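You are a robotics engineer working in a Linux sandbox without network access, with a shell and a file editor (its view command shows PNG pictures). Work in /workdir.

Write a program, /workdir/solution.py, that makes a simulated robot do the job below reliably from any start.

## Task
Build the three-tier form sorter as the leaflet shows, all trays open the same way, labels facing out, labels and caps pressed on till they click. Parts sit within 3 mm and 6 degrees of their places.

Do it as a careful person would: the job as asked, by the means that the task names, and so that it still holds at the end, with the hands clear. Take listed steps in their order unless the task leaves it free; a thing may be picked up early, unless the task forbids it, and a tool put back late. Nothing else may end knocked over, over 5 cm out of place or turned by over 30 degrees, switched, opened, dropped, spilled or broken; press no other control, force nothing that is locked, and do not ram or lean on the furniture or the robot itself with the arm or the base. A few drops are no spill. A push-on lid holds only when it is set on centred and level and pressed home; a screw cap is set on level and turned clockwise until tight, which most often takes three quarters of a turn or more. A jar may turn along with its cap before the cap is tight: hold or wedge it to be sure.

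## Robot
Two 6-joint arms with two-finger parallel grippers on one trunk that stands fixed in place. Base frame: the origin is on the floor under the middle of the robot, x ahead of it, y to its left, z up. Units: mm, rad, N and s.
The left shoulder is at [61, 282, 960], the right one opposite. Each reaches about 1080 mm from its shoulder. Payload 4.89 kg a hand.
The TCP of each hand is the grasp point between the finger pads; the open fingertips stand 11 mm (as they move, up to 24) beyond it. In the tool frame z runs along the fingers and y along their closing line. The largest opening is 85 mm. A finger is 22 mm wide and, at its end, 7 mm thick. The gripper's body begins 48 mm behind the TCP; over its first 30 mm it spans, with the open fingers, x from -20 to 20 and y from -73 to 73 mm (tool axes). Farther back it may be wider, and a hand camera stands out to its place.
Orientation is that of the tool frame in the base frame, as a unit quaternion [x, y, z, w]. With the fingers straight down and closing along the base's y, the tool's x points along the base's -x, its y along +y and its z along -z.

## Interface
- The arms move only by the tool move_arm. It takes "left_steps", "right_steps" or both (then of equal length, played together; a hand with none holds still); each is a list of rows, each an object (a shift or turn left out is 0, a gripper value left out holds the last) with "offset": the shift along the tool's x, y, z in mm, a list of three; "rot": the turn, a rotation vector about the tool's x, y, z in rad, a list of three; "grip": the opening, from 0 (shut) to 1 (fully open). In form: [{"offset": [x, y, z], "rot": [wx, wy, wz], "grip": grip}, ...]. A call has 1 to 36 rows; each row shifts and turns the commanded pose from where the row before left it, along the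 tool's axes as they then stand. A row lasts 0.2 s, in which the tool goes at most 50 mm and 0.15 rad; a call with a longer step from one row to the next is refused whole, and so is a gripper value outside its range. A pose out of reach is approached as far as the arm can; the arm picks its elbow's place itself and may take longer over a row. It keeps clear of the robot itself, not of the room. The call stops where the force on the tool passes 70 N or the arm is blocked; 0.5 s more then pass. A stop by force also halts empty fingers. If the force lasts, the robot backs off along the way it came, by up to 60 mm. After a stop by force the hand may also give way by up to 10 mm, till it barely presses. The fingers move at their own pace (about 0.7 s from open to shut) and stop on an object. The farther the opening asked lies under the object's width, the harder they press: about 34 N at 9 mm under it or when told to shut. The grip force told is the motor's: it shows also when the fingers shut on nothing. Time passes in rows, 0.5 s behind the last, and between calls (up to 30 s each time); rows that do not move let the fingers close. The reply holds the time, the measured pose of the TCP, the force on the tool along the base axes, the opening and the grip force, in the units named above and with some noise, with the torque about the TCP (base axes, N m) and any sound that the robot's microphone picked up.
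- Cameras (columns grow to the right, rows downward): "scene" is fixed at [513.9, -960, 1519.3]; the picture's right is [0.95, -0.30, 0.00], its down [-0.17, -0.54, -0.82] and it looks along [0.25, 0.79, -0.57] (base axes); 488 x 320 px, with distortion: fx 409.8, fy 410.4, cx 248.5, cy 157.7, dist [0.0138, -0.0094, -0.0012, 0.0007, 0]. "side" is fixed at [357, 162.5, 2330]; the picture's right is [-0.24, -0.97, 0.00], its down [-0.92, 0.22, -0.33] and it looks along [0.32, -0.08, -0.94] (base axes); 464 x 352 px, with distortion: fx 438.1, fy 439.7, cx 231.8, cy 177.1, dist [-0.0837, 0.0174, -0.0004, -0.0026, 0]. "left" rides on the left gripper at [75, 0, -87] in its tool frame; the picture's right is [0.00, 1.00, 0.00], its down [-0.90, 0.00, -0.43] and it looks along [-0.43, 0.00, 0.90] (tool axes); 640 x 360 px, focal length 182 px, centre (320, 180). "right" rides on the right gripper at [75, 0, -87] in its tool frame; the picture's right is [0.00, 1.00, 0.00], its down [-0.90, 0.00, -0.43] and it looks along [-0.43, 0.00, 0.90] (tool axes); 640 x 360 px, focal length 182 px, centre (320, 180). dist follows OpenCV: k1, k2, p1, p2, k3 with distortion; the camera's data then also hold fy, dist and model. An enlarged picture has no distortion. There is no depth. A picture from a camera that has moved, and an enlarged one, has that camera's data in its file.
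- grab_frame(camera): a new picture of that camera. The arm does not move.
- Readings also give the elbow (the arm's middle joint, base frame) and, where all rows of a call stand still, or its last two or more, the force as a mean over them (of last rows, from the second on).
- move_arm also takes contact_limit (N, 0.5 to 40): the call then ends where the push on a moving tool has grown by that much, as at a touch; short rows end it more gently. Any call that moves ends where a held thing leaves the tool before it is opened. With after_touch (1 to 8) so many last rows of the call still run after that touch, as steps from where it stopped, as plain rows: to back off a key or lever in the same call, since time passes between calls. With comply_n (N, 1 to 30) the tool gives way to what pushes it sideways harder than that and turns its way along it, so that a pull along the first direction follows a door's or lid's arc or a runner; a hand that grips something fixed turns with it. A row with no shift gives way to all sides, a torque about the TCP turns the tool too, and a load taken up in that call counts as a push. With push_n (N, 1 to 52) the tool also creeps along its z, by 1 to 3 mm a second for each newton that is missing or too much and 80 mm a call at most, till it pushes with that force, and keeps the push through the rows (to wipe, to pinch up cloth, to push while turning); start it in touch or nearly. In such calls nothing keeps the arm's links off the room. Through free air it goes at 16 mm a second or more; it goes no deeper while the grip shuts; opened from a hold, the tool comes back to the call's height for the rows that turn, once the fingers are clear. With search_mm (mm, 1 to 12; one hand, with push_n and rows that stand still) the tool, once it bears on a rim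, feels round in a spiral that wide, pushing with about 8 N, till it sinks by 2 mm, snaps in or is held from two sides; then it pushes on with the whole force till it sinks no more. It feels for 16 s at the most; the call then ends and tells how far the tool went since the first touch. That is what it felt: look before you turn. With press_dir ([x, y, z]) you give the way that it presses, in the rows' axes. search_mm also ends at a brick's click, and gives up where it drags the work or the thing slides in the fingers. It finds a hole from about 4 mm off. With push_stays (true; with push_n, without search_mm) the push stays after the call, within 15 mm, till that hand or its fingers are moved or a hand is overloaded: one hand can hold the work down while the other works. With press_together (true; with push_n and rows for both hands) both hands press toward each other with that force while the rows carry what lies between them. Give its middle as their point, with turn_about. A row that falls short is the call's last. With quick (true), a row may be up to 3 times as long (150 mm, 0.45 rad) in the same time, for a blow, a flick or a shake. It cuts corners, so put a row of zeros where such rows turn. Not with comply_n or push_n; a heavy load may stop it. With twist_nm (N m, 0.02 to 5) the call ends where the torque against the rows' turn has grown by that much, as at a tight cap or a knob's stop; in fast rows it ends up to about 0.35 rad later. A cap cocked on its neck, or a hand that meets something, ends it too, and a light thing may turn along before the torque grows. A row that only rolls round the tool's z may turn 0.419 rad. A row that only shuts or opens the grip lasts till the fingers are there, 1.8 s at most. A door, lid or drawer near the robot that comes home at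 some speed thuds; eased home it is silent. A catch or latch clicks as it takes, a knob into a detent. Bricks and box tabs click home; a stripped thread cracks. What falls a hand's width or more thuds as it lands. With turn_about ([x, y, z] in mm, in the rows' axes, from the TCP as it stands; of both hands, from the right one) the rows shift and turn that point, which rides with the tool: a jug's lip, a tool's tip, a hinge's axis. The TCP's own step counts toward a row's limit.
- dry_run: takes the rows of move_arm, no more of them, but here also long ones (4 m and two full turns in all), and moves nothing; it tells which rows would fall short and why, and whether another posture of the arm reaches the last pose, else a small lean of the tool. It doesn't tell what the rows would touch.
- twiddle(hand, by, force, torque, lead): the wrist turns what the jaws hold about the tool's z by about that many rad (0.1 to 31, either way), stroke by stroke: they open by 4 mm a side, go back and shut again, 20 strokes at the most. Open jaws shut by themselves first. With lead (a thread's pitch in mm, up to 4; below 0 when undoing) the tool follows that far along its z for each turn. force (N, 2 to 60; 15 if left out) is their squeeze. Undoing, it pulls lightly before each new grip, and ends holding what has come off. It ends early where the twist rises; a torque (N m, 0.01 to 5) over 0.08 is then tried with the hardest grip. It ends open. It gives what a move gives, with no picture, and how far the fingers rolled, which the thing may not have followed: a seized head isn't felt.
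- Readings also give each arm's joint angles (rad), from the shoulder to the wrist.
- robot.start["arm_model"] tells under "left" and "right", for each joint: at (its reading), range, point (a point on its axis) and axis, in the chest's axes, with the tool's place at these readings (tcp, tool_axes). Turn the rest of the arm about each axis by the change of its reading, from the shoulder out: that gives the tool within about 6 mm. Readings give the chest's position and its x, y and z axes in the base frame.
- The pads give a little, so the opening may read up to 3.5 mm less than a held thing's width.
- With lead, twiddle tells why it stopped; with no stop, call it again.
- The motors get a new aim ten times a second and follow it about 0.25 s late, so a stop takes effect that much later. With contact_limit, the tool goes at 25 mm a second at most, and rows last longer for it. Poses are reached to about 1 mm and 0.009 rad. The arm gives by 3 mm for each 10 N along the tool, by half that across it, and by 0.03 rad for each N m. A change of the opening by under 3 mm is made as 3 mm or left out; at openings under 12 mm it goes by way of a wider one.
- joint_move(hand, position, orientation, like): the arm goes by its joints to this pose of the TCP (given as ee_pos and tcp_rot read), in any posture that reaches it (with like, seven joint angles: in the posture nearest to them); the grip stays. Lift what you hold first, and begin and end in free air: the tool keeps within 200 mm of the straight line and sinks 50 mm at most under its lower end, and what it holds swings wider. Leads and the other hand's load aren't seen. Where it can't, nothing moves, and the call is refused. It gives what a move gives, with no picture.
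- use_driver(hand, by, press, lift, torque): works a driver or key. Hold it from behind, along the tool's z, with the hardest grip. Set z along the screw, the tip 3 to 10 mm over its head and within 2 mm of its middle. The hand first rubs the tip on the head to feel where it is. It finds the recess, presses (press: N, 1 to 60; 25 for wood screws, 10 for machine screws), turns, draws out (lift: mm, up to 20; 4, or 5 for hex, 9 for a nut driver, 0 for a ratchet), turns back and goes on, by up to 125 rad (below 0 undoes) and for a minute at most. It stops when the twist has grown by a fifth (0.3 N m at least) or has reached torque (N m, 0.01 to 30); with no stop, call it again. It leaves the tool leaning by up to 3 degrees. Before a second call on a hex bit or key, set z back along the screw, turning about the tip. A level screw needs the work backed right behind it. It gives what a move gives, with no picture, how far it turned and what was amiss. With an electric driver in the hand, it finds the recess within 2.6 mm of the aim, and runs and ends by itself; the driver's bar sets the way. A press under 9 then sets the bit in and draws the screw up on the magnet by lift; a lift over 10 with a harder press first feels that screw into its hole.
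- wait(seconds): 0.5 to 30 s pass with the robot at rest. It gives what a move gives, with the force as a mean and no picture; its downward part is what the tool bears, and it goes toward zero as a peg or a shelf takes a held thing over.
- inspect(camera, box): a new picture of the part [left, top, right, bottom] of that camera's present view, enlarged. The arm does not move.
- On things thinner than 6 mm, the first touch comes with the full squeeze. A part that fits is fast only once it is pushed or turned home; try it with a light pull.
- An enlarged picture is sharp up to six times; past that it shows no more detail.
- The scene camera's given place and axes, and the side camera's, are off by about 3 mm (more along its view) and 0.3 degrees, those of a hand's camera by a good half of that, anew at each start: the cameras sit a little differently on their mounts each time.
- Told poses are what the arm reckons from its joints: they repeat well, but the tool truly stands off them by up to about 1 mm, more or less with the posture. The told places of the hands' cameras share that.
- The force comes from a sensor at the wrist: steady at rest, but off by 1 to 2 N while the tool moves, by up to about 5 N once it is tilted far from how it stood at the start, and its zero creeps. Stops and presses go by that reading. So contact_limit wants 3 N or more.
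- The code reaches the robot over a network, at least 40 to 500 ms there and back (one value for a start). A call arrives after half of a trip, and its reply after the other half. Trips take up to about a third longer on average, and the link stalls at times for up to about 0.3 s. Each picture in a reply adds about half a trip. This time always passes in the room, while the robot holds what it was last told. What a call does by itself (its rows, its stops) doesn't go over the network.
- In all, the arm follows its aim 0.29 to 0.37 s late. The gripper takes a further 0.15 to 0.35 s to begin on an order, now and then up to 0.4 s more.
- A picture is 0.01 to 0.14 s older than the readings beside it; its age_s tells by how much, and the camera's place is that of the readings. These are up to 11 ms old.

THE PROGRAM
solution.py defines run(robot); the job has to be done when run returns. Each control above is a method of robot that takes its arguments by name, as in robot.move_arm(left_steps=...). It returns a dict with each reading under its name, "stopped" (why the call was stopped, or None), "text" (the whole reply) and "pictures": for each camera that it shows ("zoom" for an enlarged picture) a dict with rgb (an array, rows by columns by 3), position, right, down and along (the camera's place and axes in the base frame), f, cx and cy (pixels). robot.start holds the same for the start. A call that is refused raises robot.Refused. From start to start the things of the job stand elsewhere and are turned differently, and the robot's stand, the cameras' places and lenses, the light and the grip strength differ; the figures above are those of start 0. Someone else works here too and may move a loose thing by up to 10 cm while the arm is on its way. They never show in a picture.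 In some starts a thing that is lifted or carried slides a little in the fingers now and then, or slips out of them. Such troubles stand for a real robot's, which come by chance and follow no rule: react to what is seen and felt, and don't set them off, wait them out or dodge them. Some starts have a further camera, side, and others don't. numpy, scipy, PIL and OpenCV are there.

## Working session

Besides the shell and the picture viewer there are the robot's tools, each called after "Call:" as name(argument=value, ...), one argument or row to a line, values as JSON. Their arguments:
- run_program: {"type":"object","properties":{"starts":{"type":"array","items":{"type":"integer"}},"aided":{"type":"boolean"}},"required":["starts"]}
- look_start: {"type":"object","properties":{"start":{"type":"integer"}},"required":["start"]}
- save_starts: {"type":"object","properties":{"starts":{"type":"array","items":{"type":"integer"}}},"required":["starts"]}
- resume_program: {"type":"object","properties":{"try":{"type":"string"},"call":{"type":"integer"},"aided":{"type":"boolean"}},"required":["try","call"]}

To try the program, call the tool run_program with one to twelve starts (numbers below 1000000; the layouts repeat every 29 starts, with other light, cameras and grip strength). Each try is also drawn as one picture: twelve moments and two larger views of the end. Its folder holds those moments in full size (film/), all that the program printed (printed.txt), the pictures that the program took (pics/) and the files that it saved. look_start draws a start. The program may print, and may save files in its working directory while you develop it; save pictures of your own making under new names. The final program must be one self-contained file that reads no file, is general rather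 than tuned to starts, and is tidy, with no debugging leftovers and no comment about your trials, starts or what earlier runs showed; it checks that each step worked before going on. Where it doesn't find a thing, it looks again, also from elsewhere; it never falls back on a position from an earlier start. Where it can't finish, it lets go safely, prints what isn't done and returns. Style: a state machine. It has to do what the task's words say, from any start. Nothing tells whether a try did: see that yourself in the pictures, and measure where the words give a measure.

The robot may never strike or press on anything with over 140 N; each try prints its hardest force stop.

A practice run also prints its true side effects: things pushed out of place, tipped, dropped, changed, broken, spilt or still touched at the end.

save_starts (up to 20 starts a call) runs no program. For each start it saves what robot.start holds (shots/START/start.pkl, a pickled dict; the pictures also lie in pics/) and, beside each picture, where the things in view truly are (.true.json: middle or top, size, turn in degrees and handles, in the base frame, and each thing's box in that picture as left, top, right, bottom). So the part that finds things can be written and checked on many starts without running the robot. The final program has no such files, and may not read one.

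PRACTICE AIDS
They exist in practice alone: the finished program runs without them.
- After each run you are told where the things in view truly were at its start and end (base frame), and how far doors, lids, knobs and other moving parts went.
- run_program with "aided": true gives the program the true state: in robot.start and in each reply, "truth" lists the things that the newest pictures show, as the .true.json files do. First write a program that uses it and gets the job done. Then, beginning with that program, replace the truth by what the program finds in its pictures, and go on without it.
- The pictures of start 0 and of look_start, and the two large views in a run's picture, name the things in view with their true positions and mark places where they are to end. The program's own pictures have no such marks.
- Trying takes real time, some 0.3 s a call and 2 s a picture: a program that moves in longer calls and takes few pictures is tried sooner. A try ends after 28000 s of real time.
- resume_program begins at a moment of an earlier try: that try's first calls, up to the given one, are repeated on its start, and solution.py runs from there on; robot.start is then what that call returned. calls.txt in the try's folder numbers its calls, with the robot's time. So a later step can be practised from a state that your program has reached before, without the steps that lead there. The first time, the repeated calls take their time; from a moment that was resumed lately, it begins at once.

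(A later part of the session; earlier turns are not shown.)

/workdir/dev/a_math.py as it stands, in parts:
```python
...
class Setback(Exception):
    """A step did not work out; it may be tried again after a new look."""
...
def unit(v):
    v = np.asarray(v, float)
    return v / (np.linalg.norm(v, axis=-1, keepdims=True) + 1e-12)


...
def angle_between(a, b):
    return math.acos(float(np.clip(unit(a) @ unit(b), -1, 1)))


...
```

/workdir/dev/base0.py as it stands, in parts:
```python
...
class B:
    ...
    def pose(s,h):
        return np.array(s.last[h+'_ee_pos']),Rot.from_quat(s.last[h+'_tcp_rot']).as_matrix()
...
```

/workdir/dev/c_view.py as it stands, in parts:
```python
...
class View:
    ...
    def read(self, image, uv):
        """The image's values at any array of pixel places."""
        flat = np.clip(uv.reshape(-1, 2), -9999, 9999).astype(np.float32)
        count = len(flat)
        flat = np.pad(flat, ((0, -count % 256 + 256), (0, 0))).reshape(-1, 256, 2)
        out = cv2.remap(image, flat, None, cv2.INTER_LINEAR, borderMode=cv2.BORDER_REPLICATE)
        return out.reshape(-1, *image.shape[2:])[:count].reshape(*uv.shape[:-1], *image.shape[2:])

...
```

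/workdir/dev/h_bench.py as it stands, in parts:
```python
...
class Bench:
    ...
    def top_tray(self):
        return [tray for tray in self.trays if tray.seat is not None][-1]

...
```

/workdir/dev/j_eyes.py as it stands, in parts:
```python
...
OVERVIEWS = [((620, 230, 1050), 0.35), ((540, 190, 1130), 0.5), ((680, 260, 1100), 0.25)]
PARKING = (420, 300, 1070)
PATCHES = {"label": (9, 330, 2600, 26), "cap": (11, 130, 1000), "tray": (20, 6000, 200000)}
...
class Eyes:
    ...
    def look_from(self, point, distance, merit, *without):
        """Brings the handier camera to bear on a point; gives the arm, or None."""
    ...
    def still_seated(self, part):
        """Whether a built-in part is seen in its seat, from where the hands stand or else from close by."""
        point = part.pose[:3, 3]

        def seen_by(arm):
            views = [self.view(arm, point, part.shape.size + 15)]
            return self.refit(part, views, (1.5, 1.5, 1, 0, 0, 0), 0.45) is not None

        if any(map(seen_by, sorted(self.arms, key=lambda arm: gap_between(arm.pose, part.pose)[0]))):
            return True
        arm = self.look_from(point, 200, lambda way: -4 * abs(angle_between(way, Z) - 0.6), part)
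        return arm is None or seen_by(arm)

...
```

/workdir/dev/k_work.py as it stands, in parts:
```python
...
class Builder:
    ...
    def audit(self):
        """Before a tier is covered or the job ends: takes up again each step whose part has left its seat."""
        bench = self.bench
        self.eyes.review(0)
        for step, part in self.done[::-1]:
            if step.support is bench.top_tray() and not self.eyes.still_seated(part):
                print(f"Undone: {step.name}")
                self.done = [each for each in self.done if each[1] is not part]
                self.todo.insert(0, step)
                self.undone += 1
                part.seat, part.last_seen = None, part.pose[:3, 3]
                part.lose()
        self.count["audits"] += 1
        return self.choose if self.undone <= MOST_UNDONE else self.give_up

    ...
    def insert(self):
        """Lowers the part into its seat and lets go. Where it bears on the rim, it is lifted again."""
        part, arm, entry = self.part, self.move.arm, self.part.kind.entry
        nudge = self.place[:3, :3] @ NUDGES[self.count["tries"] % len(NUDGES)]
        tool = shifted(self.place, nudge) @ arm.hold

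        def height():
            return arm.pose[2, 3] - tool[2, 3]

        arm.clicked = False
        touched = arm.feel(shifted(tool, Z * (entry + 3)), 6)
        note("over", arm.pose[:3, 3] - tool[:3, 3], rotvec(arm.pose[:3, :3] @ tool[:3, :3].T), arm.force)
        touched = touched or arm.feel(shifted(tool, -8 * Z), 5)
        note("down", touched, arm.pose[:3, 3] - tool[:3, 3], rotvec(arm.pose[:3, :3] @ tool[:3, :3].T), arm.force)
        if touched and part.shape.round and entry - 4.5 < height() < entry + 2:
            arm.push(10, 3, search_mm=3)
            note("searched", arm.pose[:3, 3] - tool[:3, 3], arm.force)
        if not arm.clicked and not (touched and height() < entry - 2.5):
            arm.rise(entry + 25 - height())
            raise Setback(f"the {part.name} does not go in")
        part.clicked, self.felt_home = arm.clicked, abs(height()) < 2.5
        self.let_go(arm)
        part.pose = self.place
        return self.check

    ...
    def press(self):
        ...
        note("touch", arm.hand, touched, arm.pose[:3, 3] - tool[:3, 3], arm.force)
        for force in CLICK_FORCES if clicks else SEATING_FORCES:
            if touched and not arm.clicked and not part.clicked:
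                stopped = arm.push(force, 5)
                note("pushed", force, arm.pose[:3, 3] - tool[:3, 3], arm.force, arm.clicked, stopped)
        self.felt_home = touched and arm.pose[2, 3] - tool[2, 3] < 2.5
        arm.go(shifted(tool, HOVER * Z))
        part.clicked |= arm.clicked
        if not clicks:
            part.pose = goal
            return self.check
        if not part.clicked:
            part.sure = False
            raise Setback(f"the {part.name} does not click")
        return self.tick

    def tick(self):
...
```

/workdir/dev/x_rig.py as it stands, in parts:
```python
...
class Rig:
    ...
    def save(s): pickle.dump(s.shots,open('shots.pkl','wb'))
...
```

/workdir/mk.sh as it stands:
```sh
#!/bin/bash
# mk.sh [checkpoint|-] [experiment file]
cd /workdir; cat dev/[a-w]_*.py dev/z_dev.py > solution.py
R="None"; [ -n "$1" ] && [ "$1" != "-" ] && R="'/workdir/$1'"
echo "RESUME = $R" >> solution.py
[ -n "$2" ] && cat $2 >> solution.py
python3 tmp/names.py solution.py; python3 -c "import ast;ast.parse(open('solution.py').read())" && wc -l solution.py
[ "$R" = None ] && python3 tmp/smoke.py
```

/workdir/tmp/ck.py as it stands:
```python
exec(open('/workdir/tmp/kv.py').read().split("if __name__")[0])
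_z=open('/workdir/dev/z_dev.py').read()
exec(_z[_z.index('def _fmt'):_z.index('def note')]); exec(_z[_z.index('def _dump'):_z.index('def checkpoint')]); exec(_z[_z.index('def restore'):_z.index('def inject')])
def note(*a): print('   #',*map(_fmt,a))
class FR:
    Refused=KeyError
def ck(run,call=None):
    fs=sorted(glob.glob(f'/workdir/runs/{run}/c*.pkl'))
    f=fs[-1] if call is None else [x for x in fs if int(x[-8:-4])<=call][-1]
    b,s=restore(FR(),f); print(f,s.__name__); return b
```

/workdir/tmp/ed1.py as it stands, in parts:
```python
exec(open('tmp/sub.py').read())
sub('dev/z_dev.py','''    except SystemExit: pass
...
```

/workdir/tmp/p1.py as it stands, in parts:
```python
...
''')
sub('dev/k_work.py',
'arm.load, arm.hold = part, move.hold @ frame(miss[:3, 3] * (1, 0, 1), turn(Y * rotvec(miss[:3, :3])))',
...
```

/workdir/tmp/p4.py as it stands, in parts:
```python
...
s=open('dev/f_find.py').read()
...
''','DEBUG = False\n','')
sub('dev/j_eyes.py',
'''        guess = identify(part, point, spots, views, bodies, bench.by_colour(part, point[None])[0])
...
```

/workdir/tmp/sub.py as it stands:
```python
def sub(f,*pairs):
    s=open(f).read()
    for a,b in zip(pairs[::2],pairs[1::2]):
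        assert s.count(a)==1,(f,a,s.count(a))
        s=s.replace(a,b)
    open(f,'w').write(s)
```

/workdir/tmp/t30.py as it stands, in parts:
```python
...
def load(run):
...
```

```bash
cd /workdir && cat dev/g_arm.py dev/h_bench.py dev/e_kinds.py
```

```text
# ---------------------------------------------------------------- the arms

ROW_SHIFT, ROW_TURN = 45.0, 0.14


def paced(leg, tail):
    """Poses along a leg, one for each row, so that the tool starts and stops gently."""
    gaps = [gap_between(a, b) for a, b in zip(leg, leg[1:])]
    lengths = np.cumsum([0] + [max(d / ROW_SHIFT, a / ROW_TURN, 1e-9) for d, a in gaps])
    for count in itertools.count(1):
        k = np.arange(count)
        steps = np.minimum(0.97, 0.35 * np.minimum(k + 1, count - k))
        if steps.sum() >= lengths[-1]:
            break
    marks = np.cumsum(steps) * lengths[-1] / steps.sum()
    if tail and lengths[-1] - np.append(0, marks)[-2] > 0.13:
        marks = np.insert(marks, -1, marks[-1] - 0.06)
    places = np.interp(marks, lengths, np.arange(len(leg)))
    return [blend(leg[i], leg[i + 1], place - i)
            for place, i in zip(places, np.minimum(places.astype(int), len(leg) - 2))]


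class Arm:
    """One arm with its gripper and camera, and what it holds."""

    def __init__(self, robot, hand):
        self.robot, self.hand = robot, hand
        self.kinematics = Kinematics(robot.start, hand)
        self.load = self.hold = self.grasp = self.plumb = None
        self.clicked = False
        self.gains = np.ones(3)
        self._read(robot.start)
        self.mount = inverse(self.pose) @ told_camera(robot.start["pictures"][hand])
        self.trim = np.eye(4)

    def _read(self, reply):
        self.pose = frame(reply[self.hand + "_ee_pos"],
                          Rotation.from_quat(reply[self.hand + "_tcp_rot"]).as_matrix())
        self.opening = reply[self.hand + "_gripper_width"]
        self.force = np.array(reply[self.hand + "_wrist_force"], float)
        heard = str(reply.get("heard", ""))
        self.clicked |= "snap" in heard or "click" in heard
        if self.load is not None:
            self.load.pose = self.pose @ inverse(self.hold)

    def _run(self, rows, **options):
        """Plays the rows; tells why they stopped, if they did."""
        for first in range(0, len(rows), 36):
            reply = self.robot.move_arm(**{self.hand + "_steps": rows[first:first + 36]}, **options)
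            self._read(reply)
            if reply["stopped"]:
                return reply["stopped"]
        return None

    def _rows(self, legs, tail):
        poses = [self.pose] + [pose for leg in legs for pose in paced(leg, tail and leg is legs[-1])]
        steps = [inverse(a) @ b for a, b in zip(poses, poses[1:])]
        return [{"offset": step[:3, 3].tolist(), "rot": rotvec(step[:3, :3]).tolist()} for step in steps]

    def travel(self, legs, opening=None):
        """Follows a route through free air, setting the fingers on its last leg."""
        rows = self._rows(legs, True)
        if opening is not None:
            rows[-min(len(rows), 6)]["grip"] = opening / 85
        stopped, goal = self._run(rows), legs[-1][-1]
        if not stopped and gap_between(self.pose, goal)[0] > 2:
            stopped = self._run(self._rows([[self.pose, goal]], True))
        distance, angle = gap_between(self.pose, goal)
        if stopped or distance > 6 or angle > 0.06:
            raise Setback(f"the {self.hand} arm fell short: {stopped}")

    def go(self, pose):
        self.travel([[self.pose, pose]])

    def feel(self, pose, limit):
        """Goes slowly to the pose; tells whether something was touched on the way."""
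        stopped = self._run(self._rows([[self.pose, pose]], False), contact_limit=limit)
        if stopped and "left the tool" in stopped:
            raise Setback(f"the {self.hand} arm fell short: {stopped}")
        return bool(stopped)

    def grip(self, opening):
        self._run([{"grip": min(opening / 85, 1.0)}])

    def take(self, part, hold):
        """Notes the load, the tool's pose in its frame, and which way was down as it was gripped."""
        self.load, self.hold, self.grasp, self.plumb = part, hold, hold, self.downward()

    def downward(self):
        """The way down between the finger pads, in the tool frame."""
        return unit(-self.pose[2, :3] * (1, 0, 1))

    def reachable(self, poses):
        """The first of the poses that the arm can take, else the one that it comes nearest to."""
        return poses[np.minimum(self.kinematics.solve(np.array(poses))[1], 0.03).argmax()]

    def rise(self, by):
        """Goes straight up, as far as the arm reaches."""
        self.go(self.reachable([shifted(self.pose, Z * height) for height in np.linspace(by, 1, 8)]))

    def push(self, force, rows, slide=(0, 0, 0), **options):
        """Pushes straight down with this force for so many rows, sliding so far meanwhile."""
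        row = {"offset": (np.array(slide) @ self.pose[:3, :3] / rows).tolist()}
        return self._run([row] * rows, push_n=force, press_dir=(-self.pose[2, :3]).tolist(), **options)

    def camera(self, poses):
        return poses @ self.mount @ self.trim

    def glimpse(self, poses, points):
        """Where points lie in the camera's whole picture, for tool poses (n, 4, 4)."""
        picture, camera = self.robot.start["pictures"][self.hand], self.camera(poses)
        v = (np.reshape(points, (-1, 3)) - camera[..., None, :3, 3]) @ camera[..., :3, :3]
        return (picture["cx"], picture["cy"]) + picture["f"] * v[..., :2] / np.maximum(v[..., 2:], 1.0)

    def picture(self, point=None, radius=0.0):
        """The whole picture, or the enlarged part of it that shows a ball round the point."""
        if point is None:
            picture = self.robot.grab_frame(camera=self.hand)["pictures"][self.hand]
        else:
            size = np.array(self.robot.start["pictures"][self.hand]["rgb"].shape[1::-1], float)
            axes = self.camera(self.pose)[:3, :3].T
            uv = self.glimpse(self.pose, point + radius * np.vstack([axes, -axes]))
            half = size * np.clip((np.ptp(uv, axis=0) / size).max(), 1 / 6, 1) / 2
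            middle = np.clip((uv.min(0) + uv.max(0)) / 2, half, size - half)
            box = np.append(middle - half, middle + half).tolist()
            picture = self.robot.inspect(camera=self.hand, box=box)["pictures"]["zoom"]
        self.pose = told_camera(picture) @ inverse(self.mount)
        return dict(picture, rgb=np.asarray(picture["rgb"])[..., :3] * self.gains)

    def calibrate(self):
        """Finds how the camera truly sits and its colour cast, by how it sees the open fingers."""
        views = [View(self.picture(apply(self.pose, (0, y, 5)), 14), self.mount) for y in (-45, 45)]
        fingers, spread = finger_lines(self.opening), [4.5] * 3 + [0.004] * 3
        found = max((fit(fingers, frame(self.mount[:3, :3] @ offset), views, spread, about=self.mount[:3, 3])
                     for offset in itertools.product((0, -4, 4), (0, -4, 4), (0, -6, 6))),
                    key=lambda each: each.share)
        if found.share < 0.7:
            raise Setback(f"the {self.hand} camera does not show its fingers")
        self.trim = inverse(self.mount) @ inverse(found.pose) @ self.mount
        plate = np.array([(11, y, z) for y in (44.5, 46, 47.5) for z in range(-8, 5)], float)
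        grey = np.exp(np.median([view.read(view.tone, view.project(apply(found.pose, plate * (1, side, 1))))
                                 for view, side in zip(views, (-1, 1))], (0, 1))) - 14
        self.gains = self.gains * np.clip(grey.mean() / grey, 0.75, 1.33)
        note("gains", self.hand, (100 * self.gains).round(), found.share)

    def hand_balls(self):
        """Balls in the tool frame that fill the hand and its load."""
        balls = hand_balls(round(min(self.opening, 85)))
        if self.load is None:
            return balls
        points = self.load.shape.points
        points = apply(inverse(self.hold), points[::1 + len(points) // 70])
        return np.vstack([balls, np.column_stack([points, np.zeros(len(points))])])

    def posture(self, poses):
        """Joint angles for tool poses, and the room left; there is none where the camera meets the forearm."""
        q, room = self.kinematics.solve(poses)
        _, at = self.kinematics.links(q)
        camera = placed(poses, np.array([CAMERA_BALL[:3]]))[:, 0] - at["end"]
        along = unit(at["elbow"] - at["end"])
        off = camera - along * np.maximum((camera * along).sum(1, keepdims=True), 0)
        return q, np.minimum(room, (np.linalg.norm(off, axis=1) - CAMERA_BALL[3] - 52) / 100)

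    def link_balls(self, q):
        """Middles (n, m, 3) and radii of balls that fill the arm for joint angles (n, 6)."""
        _, at = self.kinematics.links(q)
        lateral, n, e, z = self.kinematics.lateral, at["n"], at["e"], at["z"]
        outward = n * self.kinematics.side
        rods = [(self.kinematics.base + lateral[1] * n, at["elbow"] + lateral[1] * n, 65, 6),
                (at["elbow"] + 10 * outward, at["elbow"] + lateral[1] * n, 70, 3),
                (at["elbow"] + lateral[3] * n, at["end"] + lateral[3] * n, 55, 9),
                (at["end"] + 8 * outward, at["bend"], 55, 4),
                (at["bend"] - 20 * e, at["centre"], 55, 3),
                (at["centre"] - 20 * z, at["centre"] + 150 * z, 53, 4)]
        middles = [a + share * (b - a) for a, b, _, count in rods for share in np.linspace(0, 1, count)]
        return np.stack(middles, 1), np.repeat([rod[2] for rod in rods], [rod[3] for rod in rods])


# ------------------------------------------------- what is known of the bench

TABLE_HEIGHT = 740.0
TABLE_SHAPE = Shape([[(0, 750), (-1200, 0), (-40, 0)]], pitch=5000)
COLOURS = ("blue", "green", "red")
Step = collections.namedtuple("Step", "name choices support seat")


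@functools.lru_cache(maxsize=None)
def lump(radius):
    """Stands in for a thing that has only been sighted."""
    return Shape(rods=[(0, 0, -10, max(12, radius / 2.6), radius, radius)], pitch=100)


class Bench:
    """The table, what stands fast on it, the parts of the kit, and the steps of the leaflet."""

    def __init__(self):
        kinds = make_kinds()
        self.trays = [Part(f"{colour} tray", kinds["top tray" if colour == "red" else "tray"], colour)
                      for colour in COLOURS]
        self.labels = [Part(f"{colour} label", kinds["label"], colour) for colour in COLOURS]
        self.risers = [Part("riser", kinds["riser"], "pale") for _ in range(8)]
        self.caps = [Part("cap", kinds["cap"], "black") for _ in range(4)]
        self.divider = Part("divider", kinds["divider"], "pale")
        self.parts = [*self.trays, *self.labels, *self.risers, *self.caps, self.divider]
        self.table = None
        self.racks, self.backdrop = {}, []
        self.steps = list(self._leaflet())

    def _leaflet(self):
        """The steps in their order. A seat is given in the frame of the base tray."""
        corners = [f"{'rear' if x > 0 else 'front'} {'left' if y > 0 else 'right'}" for x, y in HOLES]
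        for tier, (tray, label) in enumerate(zip(self.trays, self.labels)):
            floor = tier * TIER
            if tier > 0:
                yield Step(tray.name, [tray], self.trays[tier - 1], frame(Z * floor))
            if tier == 2:
                yield Step("divider", [self.divider], tray, frame((GUIDE_X, 0, floor + 24)))
            yield Step(label.name, [label], tray, frame((-115.5, 0, floor + 26)))
            name, choices, height = ("cap", self.caps, 7) if tier == 2 else ("riser", self.risers, 20)
            for corner, (x, y) in zip(corners, HOLES):
                yield Step(f"{corner} {name} on the {tray.name}", choices, tray,
                           frame((x, y, floor + TRAY_HEIGHT + height)))

    def things(self, *without):
        return [part for part in self.parts if part.pose is not None and part not in without]

    def solids(self, *without):
        """The bodies whose shapes and places are known well."""
        ground = [] if self.table is None else [(TABLE_SHAPE, self.table), *self.racks.values()]
        return ground + [(part.shape, part.pose) for part in self.things(*without) if part.sure]

    def obstacles(self, *without):
        """All that a hand has to keep clear of."""
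        lumps = [(lump(round(part.shape.size)), part.pose) for part in self.things(*without) if not part.sure]
        return self.solids(*without) + self.backdrop + lumps

    def surface(self, eye, ray):
        """Where a ray first meets a known surface, or None."""
        points = eye + np.arange(40, 1200, 1.5)[:, None] * ray
        solid = clearance(points[:, None], 0.0, self.solids(), 1.0) < 0
        return points[solid.argmax()] if solid.any() else None

    def by_colour(self, part, points):
        """Whether the part would stand out by its colour at each of these points."""
        tray = self.trays[self.labels.index(part)] if part in self.labels else None
        if tray is None or tray.pose is None:
            return np.full(len(points), part.colour != "pale")
        return (np.abs(apply(inverse(tray.pose), points) - 18 * Z) > (130, 96, 34)).any(1)

    def inland(self, points):
        """Whether points lie well behind the table's front edge."""
        return apply(inverse(self.table), points)[..., 0] > 130

    def goal(self, step):
        return self.trays[0].pose @ step.seat

    def top_tray(self):
        return [tray for tray in self.trays if tray.seat is not None][-1]

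    def move_tower(self, pose):
        """Takes a new pose of the topmost built-in tray for all that is built together."""
        base = flat_frame(*pose[:2, 3], TABLE_HEIGHT, yaw_of(pose))
        for part in self.parts:
            if part.seat is not None:
                part.pose = base @ part.seat

    def move_rack(self, side, pose):
        """Takes a new pose of a rack for all that lies on it."""
        shape, was = self.racks[side]
        self.racks[side] = shape, pose

        def carried(thing):
            local = inverse(was) @ thing
            aboard = (np.abs(local[:3, 3] - shape.middle) < shape.most - shape.middle)[:2].all()
            return pose @ local if aboard else thing

        for part in self.parts:
            if "rack" in part.homes:
                part.homes["rack"] = carried(part.homes["rack"])
            if part.pose is not None and part.seat is None and part not in self.trays:
                part.pose = carried(part.pose)

    def levels(self, points, *without):
        """The height of the topmost known surface at each of the points' places."""
        heights = np.arange(TABLE_HEIGHT + 230.5, TABLE_HEIGHT - 2, -1.0)
        column = points[:, None] * (1, 1, 0) + heights[:, None] * Z
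        solid = clearance(column.reshape(-1, 1, 3), 0.0, self.solids(*without), 1.0) < 0
        solid = solid.reshape(len(points), -1)
        return np.where(solid.any(1), heights[solid.argmax(1)] + 0.5, 0.0)

    def settled(self, part, pose):
        """The pose with a round part's y axis level, and laid flat where it nearly lies flat."""
        R = pose[:3, :3]
        if part.shape.round and abs(R[2, 2]) < 0.995:
            R = axes_from(R[:, 2], np.cross(Z, R[:, 2]))
        up = np.abs(R[2]).argmax()
        flat = frame(pose[:3, 3], swing(R[:, up] * np.sign(R[2, up]), Z) @ R)
        points = apply(flat, part.shape.points)
        drop = points[:, 2].min() - self.levels(pose[None, :3, 3], part)[0]
        if part.shape.size * math.acos(min(abs(R[2, up]), 1)) < 2.8 and abs(drop) < 2:
            return shifted(flat, -drop * Z)
        return frame(pose[:3, 3], R)

    def clearings(self, part):
        """Level places with room round them, where a small part can be laid down."""
        spots = level_grid(self.table, np.arange(48, 340, 24), np.arange(-1100, -99, 25), 0).reshape(-1, 3)
        ring = np.array([turn(Z * angle)[:, 0] for angle in np.arange(8) * np.pi / 4])
        spots[:, 2] = self.levels(spots, part)
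        above = spots[:, None] + np.vstack([Z, Z + 22 * ring]) * (1, 1, 26)
        room = clearance(above, 0.0, self.obstacles(part))
        spots = spots[(room > 24) & (spots[:, 2] < TABLE_HEIGHT + 20)]
        round_about = self.levels((spots[:, None] + 38 * ring).reshape(-1, 3), part).reshape(-1, 8)
        spots = spots[(round_about == spots[:, 2:]).all(1)]
        for tray in self.things(part):
            if tray in self.trays and (tray.colour == part.colour or tray.seat is not None):
                spots = spots[(np.abs(apply(inverse(tray.pose), spots)[:, :2]) > (117, 83)).any(1)]
        return spots


# ------------------------------------------- how each kind may be held and laid

def pinches(shape, middle, closing, ahead, angles, reaches, slides):
    """Tool poses in a part's frame, with the width held and a cost for a poor hold.

    The fingers close along one axis through the middle and point along `ahead`, turned about
    that axis by the angles. Their tips pass the middle by a reach and stand aside by a slide.
    """
    middle, closing = np.array(middle, float), unit(closing)
    run = np.arange(0, 43, 0.1)
    half = run[np.argmax(shape.distance(middle + run[:, None] * closing) > -1e-6)]
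    pad = np.array([(x, 0, -z) for x in range(-10, 11, 2) for z in range(1, 36, 2)], float)
    pad[:, 2] += finger_tip(2 * half)
    balls = hand_balls(round(2 * half + 6))
    found = []
    for angle, reach, slide in itertools.product(angles, reaches, slides):
        R = axes_from(turn(closing * math.radians(angle)) @ ahead, closing)
        pose = frame(middle + R @ (slide, 0, reach - finger_tip(2 * half)), R)
        touched = pad[shape.distance(apply(pose, pad + (half - 0.25) * Y)) < 0]
        free = (shape.distance(apply(pose, balls[:, :3])) - balls[:, 3]).min()
        if len(touched) >= 6 and free > 1.5:
            spread = np.linalg.norm(touched - touched.mean(0), axis=1).mean()
            x, _, z = touched.mean(0)
            cost = 3.5 / spread + 3 / min(11 - abs(x), finger_tip(2 * half) - z) + 0.01 * abs(slide)
            found += [(pose, 2 * half, cost), (pose @ frame(R=turn(Z * np.pi)), 2 * half, cost)]
    return found


class Kind:
    """What like parts share: the shape, the turns that leave it as it was, and the holds.

    A part may be laid down in one of its rests; after a fall it may also stand on a perch.
    The entry tells how far above its seat it first meets its mate.
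    """

    def __init__(self, shape, turns, holds, rests, entry, perches=()):
        self.shape, self.entry = shape, entry
        self.turns = np.array([frame(R=R) for R in turns])
        self.holds, self.widths, self.costs = (np.array(column) for column in zip(*holds))
        turned = shape.distance(shape.points @ rests[0].T * (-1, -1, 1) @ rests[0])
        self.period = np.pi if turned.max() < 0.5 else 2 * np.pi
        self.rests, self.perches = ([frame(Z * -(shape.points @ R[2]).min(), R) for R in each]
                                    for each in (rests, perches))


def make_kinds():
    spins = [turn(Z * angle) for angle in np.radians(np.arange(0, 360, 20))]
    flips = [np.eye(3), turn(X * np.pi), turn(Y * np.pi), turn(Z * np.pi)]
    circle, side = np.arange(0, 360, 11.25), turn(Y * np.pi / 2)
    kinds = {}
    for name, shape in (("tray", PLAIN_TRAY), ("top tray", TOP_TRAY)):
        holds = [hold for y in (-81.5, 81.5) for hold in pinches(
            shape, (0, y, 20), Y, -Z, range(-40, 41, 10), (5, 9), (-16, 0, 16))]
        kinds[name] = Kind(shape, flips[:1], holds, flips[:1], 14)
    holds = [hold for z in (0, 9) for hold in pinches(
        RISER_SHAPE, (0, 0, z), Y, -Z, (0, 15, 30, 40, 45, 50, 60, 75, 90), (0, 4, 9, 14), (-5, -3.5, 0, 3.5, 5))]
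    holds += pinches(RISER_SHAPE, (0, 0, 0), Z, X, (0,), (2.5, 4.5), (-6, 0, 6))
    kinds["riser"] = Kind(RISER_SHAPE, spins + [R @ flips[1] for R in spins], holds, [side], 14, flips[:1])
    holds = pinches(CAP_SHAPE, (0, 0, -1), Y, -Z, circle[:17], (1.5, 4, 6.5), (-7, -3.5, 0, 3.5, 7))
    holds += pinches(CAP_SHAPE, (0, 0, -4), Z, X, (0,), (4, 7), (-4, 0, 4))
    kinds["cap"] = Kind(CAP_SHAPE, spins, holds, [side], 8, flips[:2])
    holds = pinches(LABEL_SHAPE, (0, 0, 0), Y, -Z, circle, (-2.2, 0.5, 3.2, 7), (-8, -3, 0, 3, 8))
    for y in (-14, 0, 14):
        holds += pinches(LABEL_SHAPE, (0, y, 0), X, -Z, circle, (1, 6), (0,))
        holds += pinches(LABEL_SHAPE, (0, y, 0), Z, X, circle, (-1, 3), (-8, 0, 8))
    kinds["label"] = Kind(LABEL_SHAPE, flips[:1], holds, [flips[0], side, side.T], 10)
    holds = [hold for y in (0, 25, 50) for hold in pinches(
        DIVIDER_SHAPE, (0, y, 10), X, -Z, range(-50, 51, 10), (8, 14), (0,))]
    for y in (30, 55):
        holds += pinches(DIVIDER_SHAPE, (0, y, 0), Z, X, range(-45, 46, 15), (0.6, 4, 9), (0,))
    kinds["divider"] = Kind(DIVIDER_SHAPE, flips, holds, [flips[0], side], 33)
    return kinds


class Part:
    """One thing of the kit.

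    Its pose is None till it is sighted, and rough till it is sure. A doubtful part has been looked
    at, but it is not clear which way round it lies. A stray one has left the place where it was
    packed. Its homes are the poses in which a hole or a slot would hold it, and its seat is set
    once it is built in.
    """

    def __init__(self, name, kind, colour):
        self.name, self.kind, self.colour = name, kind, colour
        self.shape = kind.shape
        self.pose = self.seat = None
        self.sure = self.doubtful = self.stray = self.laid_out = self.clicked = False
        self.last_seen, self.homes = None, {}

    def lose(self):
        self.pose, self.sure = None, False

    def offsets(self, goal):
        """How each of its points stands off its place at the goal, were it turned the nearest way."""
        poses = goal @ self.kind.turns
        nearest = poses[np.einsum("nij,ij->n", poses[:, :3, :3], self.pose[:3, :3]).argmax()]
        points = self.shape.points * (Z if self.shape.round else 1)
        return apply(self.pose, points) - apply(nearest, points)
```

```bash
cd /workdir && ls runs | tail -30 && for s in 88 90 93 94; do echo "== $s"; cat runs/035_start$s/printed.txt | grep -v '^Done: .*riser' | head -60; done; cat tmp/lg.sh; cat dev/z_dev.py
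```

```text
033_start83
033_start84
033_start85
033_start86
034_start77
035_start87
035_start88
035_start89
035_start90
035_start91
035_start92
035_start93
035_start94
035_start95
035_start96
035_start97
035_start98
036_start100
036_start101
036_start102
036_start103
036_start104
036_start105
036_start106
036_start88
036_start90
036_start93
036_start94
036_start99
037_start15
== 88
Setback: the left arm fell short: stopped in row 36 (left hand): the held thing left the tool; the commanded pose is now the measured one
The blue label has slipped out of the left hand
Done: blue label
Done: green tray
Done: green label
Setback: the left arm fell short: stopped in row 9 (left hand): the held thing left the tool; the commanded pose is now the measured one
The riser has slipped out of the left hand
Setback: the riser is not where it was
Setback: the left arm fell short: stopped in row 7 (left hand): the held thing left the tool; the commanded pose is now the measured one
The red tray has slipped out of the left hand
Done: red tray
Done: divider
Done: red label
Done: rear left cap on the red tray
Done: rear right cap on the red tray
Done: front left cap on the red tray
Setback: the left arm fell short: stopped in row 19 (left hand): the held thing left the tool; the commanded pose is now the measured one
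The cap has slipped out of the left hand
Setback: the left arm finds no free way
Setback: the left arm finds no free way
Setback: the left arm finds no free way
Setback: the left arm finds no free way
Setback: the left arm finds no free way
Setback: the left arm finds no free way
Setback: the left arm fell short: stopped in row 7 (left hand): the held thing left the tool; the commanded pose is now the measured one
The cap has slipped out of the left hand
Done: front right cap on the red tray
The sorter is built.
== 90
Done: blue label
Done: green tray
Done: green label
Done: red tray
Setback: the divider is not seen in its seat
Done: divider
Done: red label
Done: rear left cap on the red tray
Done: rear right cap on the red tray
Done: front left cap on the red tray
Done: front right cap on the red tray
The sorter is built.
== 93
Done: blue label
Done: green tray
Done: green label
Done: red tray
Done: divider
Done: red label
Done: rear left cap on the red tray
Done: rear right cap on the red tray
Done: front left cap on the red tray
Done: front right cap on the red tray
Undone: red label
Done: red label
The sorter is built.
== 94
Setback: the blue label was not gripped as meant
Done: blue label
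Done: green tray
Done: green label
Done: red tray
Setback: the divider does not go in
Done: divider
Done: red label
Done: rear left cap on the red tray
Done: rear right cap on the red tray
Done: front left cap on the red tray
Done: front right cap on the red tray
The sorter is built.
#!/bin/bash
# lg.sh run from to
awk -v a=$2 -v b=$3 '$1>=a && $1<=b' /workdir/runs/$1/log.txt | grep -v "force on the tool changed by" | sed -e 's/ cpu=[0-9]*//' -e 's/; the commanded pose.*//' -e 's/  */ /g' | cut -c1-${4:-190}


# ---- development only
import pickle, os, json, time
np.set_printoptions(precision=2, suppress=True, linewidth=200)
DEV = dict(calls=0, kept=0, clock=0.0)
def _fmt(x):
    if isinstance(x, np.ndarray):
        if x.shape == (4, 4): return f"<{x[0,3]:.1f} {x[1,3]:.1f} {x[2,3]:.1f} x{x[:3,0].round(2)} z{x[:3,2].round(2)}>"
        return str(x.round(3 if np.abs(x).max() < .2 else 1).tolist()).replace(',', '')
    if isinstance(x, (float, np.floating)): return f"{x:.2f}"
    return str(x)
def note(*a):
    open('log.txt', 'a').write(f"{DEV['calls']:4d} " + ' '.join(map(_fmt, a)) + '\n')
def _slim(v):
    return dict(jpg=cv2.imencode('.png', np.clip(np.exp(v.tone) - 14, 0, 255).round().astype(np.uint8))[1] if not hasattr(v, 'raw') else cv2.imencode('.png', v.raw)[1], f=v.f, cx=v.cx + .5, cy=v.cy + .5, camera=v.camera, blockers=[_body(b) for b in v.blockers])
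def _body(b): return (dict(b[0].__dict__), b[1])
def keep(tag, **kw):
    kw['views'] = [_slim(v) for v in kw['views']]; kw['bodies'] = [_body(b) for b in kw['bodies']]
    pickle.dump(kw, open(f"k{DEV['calls']:04d}_{tag}.pkl", 'wb'))
_vi = View.__init__
def _vinit(s, picture, *a):
    s.raw = np.ascontiguousarray(np.asarray(picture['rgb'])[..., :3]).round().clip(0, 255).astype(np.uint8); _vi(s, picture, *a)
View.__init__ = _vinit
class Counted:
    def __init__(s, r): s._r = r; s.start = r.start; s.Refused = r.Refused
    def __getattr__(s, n):
        f = getattr(s._r, n)
        def g(**kw):
            DEV['calls'] += 1
            r = f(**kw); DEV['clock'] = r.get('clock', DEV['clock']); DEV['last'] = r
            extra = {k: v for k, v in r.items() if v and k not in ('text', 'pictures', 'truth', 'clock') and not k.startswith(('left', 'right', 'chest', 'stopped in', 'stops so'))}
            if 'changed by as much' in str(extra.get('stopped')): del extra['stopped']
            if extra and n == 'move_arm': note('   reply', extra)
            return r
        return g
def _dump(o, b):
    if isinstance(o, Part): return ('P', b.bench.parts.index(o))
    if isinstance(o, Arm): return ('A', b.arms.index(o))
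    if isinstance(o, Step): return ('S', o.name)
    if isinstance(o, Shape): return ('H', dict(o.__dict__))
    if isinstance(o, Move): return ('M', [_dump(x, b) for x in o])
    if type(o) is dict and o and type(next(iter(o.values()))) is tuple: return ('D', {k: _dump(v, b) for k, v in o.items()})
    if type(o) is list: return ('L', [_dump(x, b) for x in o])
    if type(o) is tuple: return ('T', [_dump(x, b) for x in o])
    return ('V', o)
def _load(t, b):
    k, o = t
    if k == 'H': s = Shape.__new__(Shape); s.__dict__.update(o); return s
    if k == 'D': return {a: _load(v, b) for a, v in o.items()}
    if k in 'LTM': o = [_load(x, b) for x in o]
    return dict(P=lambda: b.bench.parts[o], A=lambda: b.arms[o], S=lambda: next(s for s in b.bench.steps if s.name == o), M=lambda: Move(*o), T=lambda: tuple(o)).get(k, lambda: o)()
SKIP = ('setbacks', 'bench', 'arms', 'planner', 'eyes', 'robot', 'kinematics', 'kind', 'shape', 'steps', 'parts')
def _objs(b): return [b, b.bench, b.eyes, *b.arms, *b.bench.parts]
def checkpoint(b, state):
    note('==', state.__name__, f"t={DEV['clock']:.0f} cpu={time.process_time():.0f}")
    start = dict(b.arms[0].robot.start)
    start['pictures'] = {k: dict(p, rgb=np.zeros(p['rgb'].shape[:2] + (0,))) for k, p in start['pictures'].items()}
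    objs = [{k: _dump(v, b) for k, v in o.__dict__.items() if k not in SKIP} for o in _objs(b)]
    pickle.dump(dict(state=state.__name__, start=start, objs=objs), open(f"c{DEV['calls']:04d}.pkl", 'wb'))
    if DEV.get('until') and DEV['until'](b, state): raise SystemExit
def restore(robot, path):
    c = pickle.load(open(path, 'rb')); robot.start = c['start']; b = Builder(robot)
    for o, d in zip(_objs(b), c['objs']): o.__dict__.update({k: _load(v, b) for k, v in d.items()})
    if len(getattr(b.bench, 'ground', ())) == 3: b.bench.racks = dict(zip((-1, 1), b.bench.__dict__.pop('ground')[1:]))
    return b, getattr(b, c['state'])
def inject(b, chances, seed=0):
    """Test hook: the program's own hand lets go in mid-carry."""
    rng = np.random.default_rng(seed + int(abs(b.arms[0].pose[0, 3]) * 10)); travel = Arm.travel; left = dict(chances)
    def t(s, legs, opening=None):
        k = s.load.name.split()[-1] if s.load is not None else None
        rows = s._rows(legs, True)
        if k in left and len(rows) > 7 and left[k][1] > 0 and rng.random() < left[k][0]:
            left[k] = (left[k][0], left[k][1] - 1); n = rng.integers(0, len(rows)); rows[n]['grip'] = min((s.opening + (30 if k == 'tray' else 14)) / 85, 1)
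            s._run(rows[:n + 3]); s.robot.wait(seconds=1); note('INJECTED', s.load.name, s.load.pose[:3, 3])
            if k == 'tray': part, s.load = s.load, None; s.rise(50); s.load, s.hold = part, inverse(part.pose) @ s.pose
            raise Setback('injected drop')
        return travel(s, legs, opening)
    Arm.travel = t
def run(robot):
    robot = Counted(robot)
    if RESUME:
        DEV['calls'] = int(RESUME[-8:-4]); b, state = restore(robot, RESUME)
    else:
        b = Builder(robot); state = b.survey
    try:
        if 'experiment' in globals(): state = experiment(b, state)
        b.run(state)
    except SystemExit: pass
    if 'truth' in robot._r.start:
        seen = {}
        for cam in ('scene', 'left', 'right'):
            for t in robot.grab_frame(camera=cam).get('truth', []): seen[t['name'], tuple(t['centre'])] = t
        json.dump(list(seen.values()), open('end.json', 'w'))
```

```bash
cd /workdir && cat tmp/t55.py tmp/t56.py tmp/end.py dev/e9.py dev/e10.py
```

```text
exec(open('tmp/ck.py').read())
def note(*a): pass
import time
class Stop(Exception): pass
cases=[]
for d in sorted(glob.glob('runs/029_*')+glob.glob('runs/03[0-9]_*')):
    if not os.path.exists(d+'/log.txt'): continue
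    L=open(d+'/log.txt').read().splitlines(); prev=-99
    for i,l in enumerate(L):
        if 'no free way' in l:
            c=int(l.split()[0]); st=[x for x in L[:i] if ' == ' in x][-1].split()
            if c-prev>25: cases.append((d,c,st[2],int(st[0])))
            prev=c
def travel(s,legs,opening=None):
    s.pose=legs[-1][-1]
    if opening is not None: s.opening=opening
    if s.load is not None: s.load.pose=s.pose@inverse(s.hold)
Arm.travel=travel
def pic(*a,**k): raise Stop
Arm.picture=pic; Arm._run=pic
R=Planner.route; out=[]
def route(s,arm,goal,opening=None):
    t=time.time()
    try: return R(s,arm,goal,opening)
    except Setback:
        balls=arm.hand_balls()
        if opening is not None: balls=np.vstack([balls,hand_balls(round(opening))])
        print('   FAIL',arm.hand,arm.pose[:3,3].round(),goal[:3,3].round(),'open',round(arm.opening),opening,'ends',s.gaps(arm,np.array([arm.pose,goal]),balls).round(),'room',arm.posture(np.array([arm.pose,goal]))[1].round(2),'%.0fs'%(time.time()-t)); raise
Planner.route=route
for d,c,st,c0 in cases:
    b,s=restore(FR(),f'{d}/c{c0:04d}.pkl'); print(d[5:],c,st,b.part.name)
    if st=='drag' and b.part is b.bench.divider: continue
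    try: getattr(b,st)()
    except (Stop,Setback,TypeError) as e: pass
exec(open('tmp/t55.py').read().split('for d,c,st,c0 in cases:')[0])
for P in ((420,300,1070),(350,330,1100),(360,380,1080),(320,340,1130)):
    PARKING=P; print(P)
    for d,c,st,c0 in cases[1:2]+cases[4:]:
        b,s=restore(FR(),f'{d}/c{c0:04d}.pkl')
        try: getattr(b,st)()
        except (Stop,Setback,TypeError) as e: print('  ',d,type(e).__name__)
    o=b.arms[0]; q,room=o.posture(frame(P,DOWN)[None]); L,r=o.link_balls(q); print('   room',room,q.round(2),'max y',(L[0,:,1]+r).max(),'min x',(L[0,:,0]-r).min())
import pickle
S=[pickle.load(open(f,'rb')) for f in sorted(glob.glob('shots/*/start.pkl'))]
for h in HANDS:
    A=np.array([s[h+'_ee_pos'] for s in S]); print(h,len(A),A.min(0),A.max(0))
import json,glob,sys,numpy as np
for d in sorted(glob.glob(f'/workdir/runs/{sys.argv[1]}_*')):
    try: T=json.load(open(d+'/end.json'))
    except Exception: continue
    print(d[-8:],' '.join(f"{t['name'].split()[0][:3]}{t['name'].split()[-1][0]}:{t['tilt']}" for t in T if t['tilt']>0) or 'all level', len(T))
def experiment(b, state):
    inject(b, {'riser': (0.25, 2), 'cap': (0.25, 2), 'label': (0.25, 2), 'divider': (0.6, 1), 'tray': (0.25, 1)}, int(b.arms[0].robot.start['pictures']['left']['rgb'].sum() % 1000))
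    return state
def experiment(b, state):
    DEV['until'] = lambda b, s: s.__name__ == 'tick' or DEV['calls'] > 640
    b.count['drags'] = 0
    return b.choose
```

```bash
cd /workdir && ./mk.sh >/dev/null 2>&1; time python3 tmp/t55.py; time python3 tmp/t56.py; cp old/final_035.py solution.py
```

```text
031_start66 581 search cap
031_start69 490 fetch divider
   FAIL left [ 420.  300. 1071.] [ 742. -302.  838.] open 85 28.0 ends [30. 26.] room [0.7  0.21] 1s
031_start74 523 drag riser
   FAIL right [ 420. -300. 1070.] [ 772. -179.  807.] open 85 0 ends [ 30. -11.] room [0.7  0.56] 1s
033_start77 576 fetch cap
   FAIL right [ 420. -300. 1070.] [680. -23. 822.] open 34 42.0 ends [ 30. -10.] room [0.7  0.26] 1s
033_start85 199 carry green label
   FAIL right [732. 306. 816.] [704.  -4. 903.] open 58 None ends [29. 28.] room [0.28 0.23] 0s
(420, 300, 1070)
   FAIL left [ 420.  300. 1071.] [ 742. -302.  838.] open 85 28.0 ends [30. 26.] room [0.7  0.21] 1s
   runs/031_start69 Setback
   FAIL right [732. 306. 816.] [704.  -4. 903.] open 58 None ends [29. 28.] room [0.28 0.23] 0s
   runs/033_start85 Setback
   room [0.7] [[-0.04 -0.32  2.02  1.7   1.57 -0.04]] max y 494.9047476037609 min x -143.9073826387762
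(350, 330, 1100)
   runs/031_start69 Stop
   runs/033_start85 Stop
   room [0.7] [[-0.16 -0.54  2.07  1.53  1.57 -0.16]] max y 509.75914637247905 min x -228.05823861462656
(360, 380, 1080)
   runs/031_start69 Stop
   runs/033_start85 Stop
   room [0.7] [[-0.33 -0.55  2.12  1.57  1.57 -0.33]] max y 537.5155117600567 min x -222.28375149329767
(320, 340, 1130)
   runs/031_start69 Stop
   runs/033_start85 Stop
   room [0.7] [[-0.22 -0.63  2.02  1.4   1.57 -0.22]] max y 512.239472809109 min x -255.7413166474006
left 29 [298.8 143.3 980.7] [ 715.   544.9 1070.5]
right 29 [ 378.3 -630.8  981.6] [ 716.1  -81.7 1088.9]
real	0m5.057s
user	0m4.911s
sys	0m0.144s

real	0m5.441s
user	0m5.290s
sys	0m0.148s
```

```bash
cd /workdir && python3 -c "
from PIL import Image
import glob
fs=[f'shots/{i}/pics/000_scene.png' for i in (0,3,7,11,15,19,23,27,28)]
import os
fs=[f if os.path.exists(f) else sorted(glob.glob(f.rsplit('/',1)[0]+'/*scene*.png'))[0] for f in fs]
ims=[Image.open(f).convert('RGB').resize((488,320)) for f in fs]
M=Image.new('RGB',(488*3,320*3))
for i,im in enumerate(ims): M.paste(im,(488*(i%3),320*(i//3)))
M.save('tmp/a.png')
import pickle,numpy as np
S=[pickle.load(open(f,'rb')) for f in sorted(glob.glob('shots/*/start.pkl'))]
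for h in ('left','right'):
    A=np.array([s[h+'_elbow'] for s in S]); print(h,A.min(0),A.max(0))
"
```

```text
left [ -91.1  198.1 1289. ] [ 230.1  441.  1385.1]
right [ -11. -442. 1349.] [ 231.  -314.9 1385.2]
```

View /workdir/tmp/a.png

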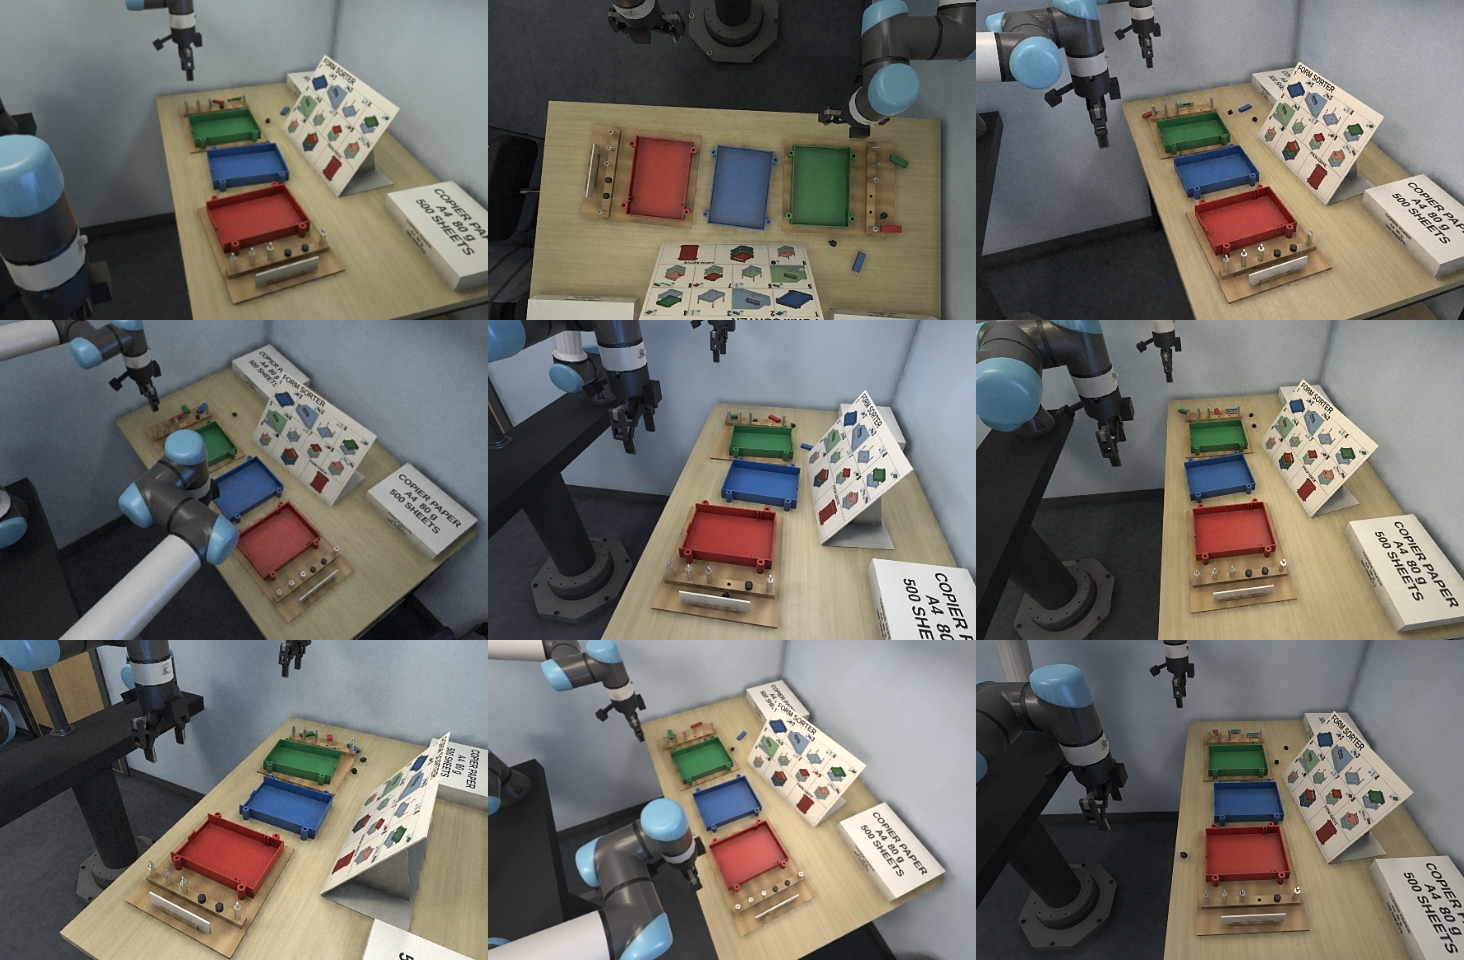

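```bash
cd /workdir && cat > tmp/ed2.py <<'E'
exec(open('tmp/sub.py').read())
sub('dev/k_work.py',
"""        part.clicked, self.felt_home = arm.clicked, abs(height()) < 2.5
""","""        may_pivot = part is self.bench.divider
        part.clicked, self.felt_home = arm.clicked, abs(height()) < 2.5 and not may_pivot
""",
"""        if not clicks:
            part.pose = goal
            return self.check
        if not part.clicked:
            part.sure = False
            raise Setback(f"the {part.name} does not click")
        return self.tick
""","""        if not (part.clicked if clicks else self.felt_home):
            part.sure = False
            raise Setback(f"the {part.name} does not {'click' if clicks else 'go home'}")
        part.pose = goal
        return self.tick if clicks else self.check
""",
"""            if step.support is bench.top_tray() and not self.eyes.still_seated(part):""",
"""            if step.support is bench.top_tray() and not part.clicked and not self.eyes.still_seated(part):""",
)
sub('dev/j_eyes.py',
"PARKING = (420, 300, 1070)","PARKING = (350, 330, 1100)",
"""        arm = self.look_from(point, 200, lambda way: -4 * abs(angle_between(way, Z) - 0.6), part)
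""","""        outward = unit((point - self.bench.top_tray().pose[:3, 3] - X) * (1, 1, 0))
        arm = self.look_from(point, 200, lambda way: 5 * way @ unit(outward + Z), part)
""")
E
python3 tmp/ed2.py; grep -n "def unit" -A6 dev/a_math.py; grep -n "GUIDE_X" dev/*.py | head; grep -h -B3 -A12 "== press" runs/036_*/log.txt | grep -A8 -B8 -i divider | cut -c1-170 | head -60
```

```text
33:def unit(v):
34-    v = np.asarray(v, float)
35-    return v / (np.linalg.norm(v, axis=-1, keepdims=True) + 1e-12)
36-
37-
38-def turn(rotvec):
39-    return Rotation.from_rotvec(np.array(rotvec, float)).as_matrix()
dev/d_parts.py:7:GUIDE_X = 70.0
dev/d_parts.py:19:            boxes.append([(GUIDE_X + 4.5 * way, GUIDE_X + 6.5 * way), (72 * side, 80 * side), (4, 36)])
dev/h_bench.py:41:                yield Step("divider", [self.divider], tray, frame((GUIDE_X, 0, floor + 24)))
 370 refit red tray [0.1 -0.5 -0.5] [0.004 0.002 -0.003] 0.88 500 1.00
 370 == press t=682 cpu=76
 374 touch left True [0.2 -0.2 -0.6] [0.6 -0.1 0.8]
 375 pushed 15 [0.3 -0.2 -0.7] [-1.5 0.9 15.5] False None
 377 == check t=697 cpu=76
 378 refit red tray [0.6 -1.0 -0.5] [-0.001 -0.004 -0.005] 0.86 370 1.00
 378 == tick t=697 cpu=76
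 378 == choose t=697 cpu=76
 378 plan divider 1.14 0.46 1.60 0.76
 378 move divider right 1.14 4.00 True <762.7 -411.1 793.2 x[-0.94 -0.02 -0.34] z[ 0.34  0.01 -0.94]> <874.2 23.1 916.0 x[ 1.   -0.06  0.  ] z[0. 0. 1.]>
 378 == fetch t=697 cpu=76
 381 refit divider [0.1 -0.4 0.0] [0.001 0.0 0.003] 0.98 113 1.00
 384 gripped False [-0.2 -0.7 0.0] [0.001 -0.007 0.008] 4.00 [-0.2 -1.0 0.1]
 385 == carry t=710 cpu=76
--
 485 down True [0.7 0.3 1.9] [-0.002 0.007 -0.002] [0.7 -0.2 1.8]
 487 == check t=928 cpu=106
 488 refit red label [0.3 0.1 1.2] [0.017 -0.037 0.002] 0.84 111 1.00
 488 == press t=928 cpu=106
 491 touch left True [0.7 0.6 0.8] [0.6 -0.7 1.8]
--
 312 refit red tray [0.7 0.1 -0.8] [0.003 0.001 -0.004] 0.79 516 1.00
 312 == press t=530 cpu=56
 317 touch left True [0.1 -0.3 -0.7] [0.1 -0.2 1.3]
 318 pushed 15 [0.2 -0.2 -0.8] [-2.2 1.0 14.5] False None
 320 == check t=545 cpu=56
 321 refit red tray [0.1 -0.2 -1.3] [0.004 0.002 -0.006] 0.81 297 1.00
 321 == tick t=545 cpu=56
 321 == choose t=545 cpu=56
 321 plan divider 1.04 1.21 2.25 0.76
 321 move divider right 1.04 4.00 True <849.1 -434.1 793.2 x[-0.94  0.05  0.34] z[-0.34  0.02 -0.94]> <888.7 2.2 916.0 x[1.   0.03 0.  ] z[0. 0. 1.]>
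 321 == fetch t=545 cpu=56
 324 refit divider [-0.3 -0.2 0.0] [-0.0 0.0 0.001] 0.99 108 1.00
 327 gripped False [-0.0 0.6 -0.2] [0.003 0.005 -0.002] 3.80 [-0.2 -1.2 0.6]
 328 == carry t=560 cpu=57
--
 335 down True [0.2 -0.3 8.1] [0.007 -0.004 0.001] [0.0 -0.3 0.0]
 337 == check t=574 cpu=57
 338 refit divider [0.8 0.4 0.7] [0.003 -0.023 -0.001] 0.94 143 1.00
 338 == press t=574 cpu=57
 341 touch right True [-0.2 -0.2 -0.8] [1.1 0.8 1.2]
 342 pushed 15 [0.0 -0.3 -1.0] [0.2 0.5 15.5] False None
 344 == check t=585 cpu=57
 345 refit divider [-0.3 0.1 0.5] [0.003 0.012 0.001] 0.97 100 1.00
 345 == tick t=585 cpu=57
 345 == choose t=585 cpu=57
 345 == examine t=585 cpu=57
 352 at home red label [0.0 0.0 0.0] 0.00 0
 352 recognised red label <703.8 425.9 753.8 x[-0.  0.  1.] z[ 0.37 -0.93  0.  ]> 2.71 0.45 True True
 354 at home red label [0.0 0.0 0.0] 0.00 0
 354 recognised red label <703.8 426.2 753.8 x[ 0. -0.  1.] z[ 0.37 -0.93 -0.  ]> 2.81 0.74 True False
 354 == choose t=604 cpu=59
--
 351 refit red tray [-0.2 -0.4 -0.4] [0.002 0.0 -0.003] 0.86 504 1.00
 351 == press t=622 cpu=77
 354 touch right True [0.5 -0.0 -1.3] [0.5 0.2 1.6]
 355 pushed 15 [0.3 -0.0 -1.5] [0.1 -0.5 15.3] False None
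 357 == check t=632 cpu=77
 358 refit red tray [-0.7 0.4 -0.3] [0.004 0.009 -0.005] 0.93 189 1.00
 358 == tick t=632 cpu=77
```

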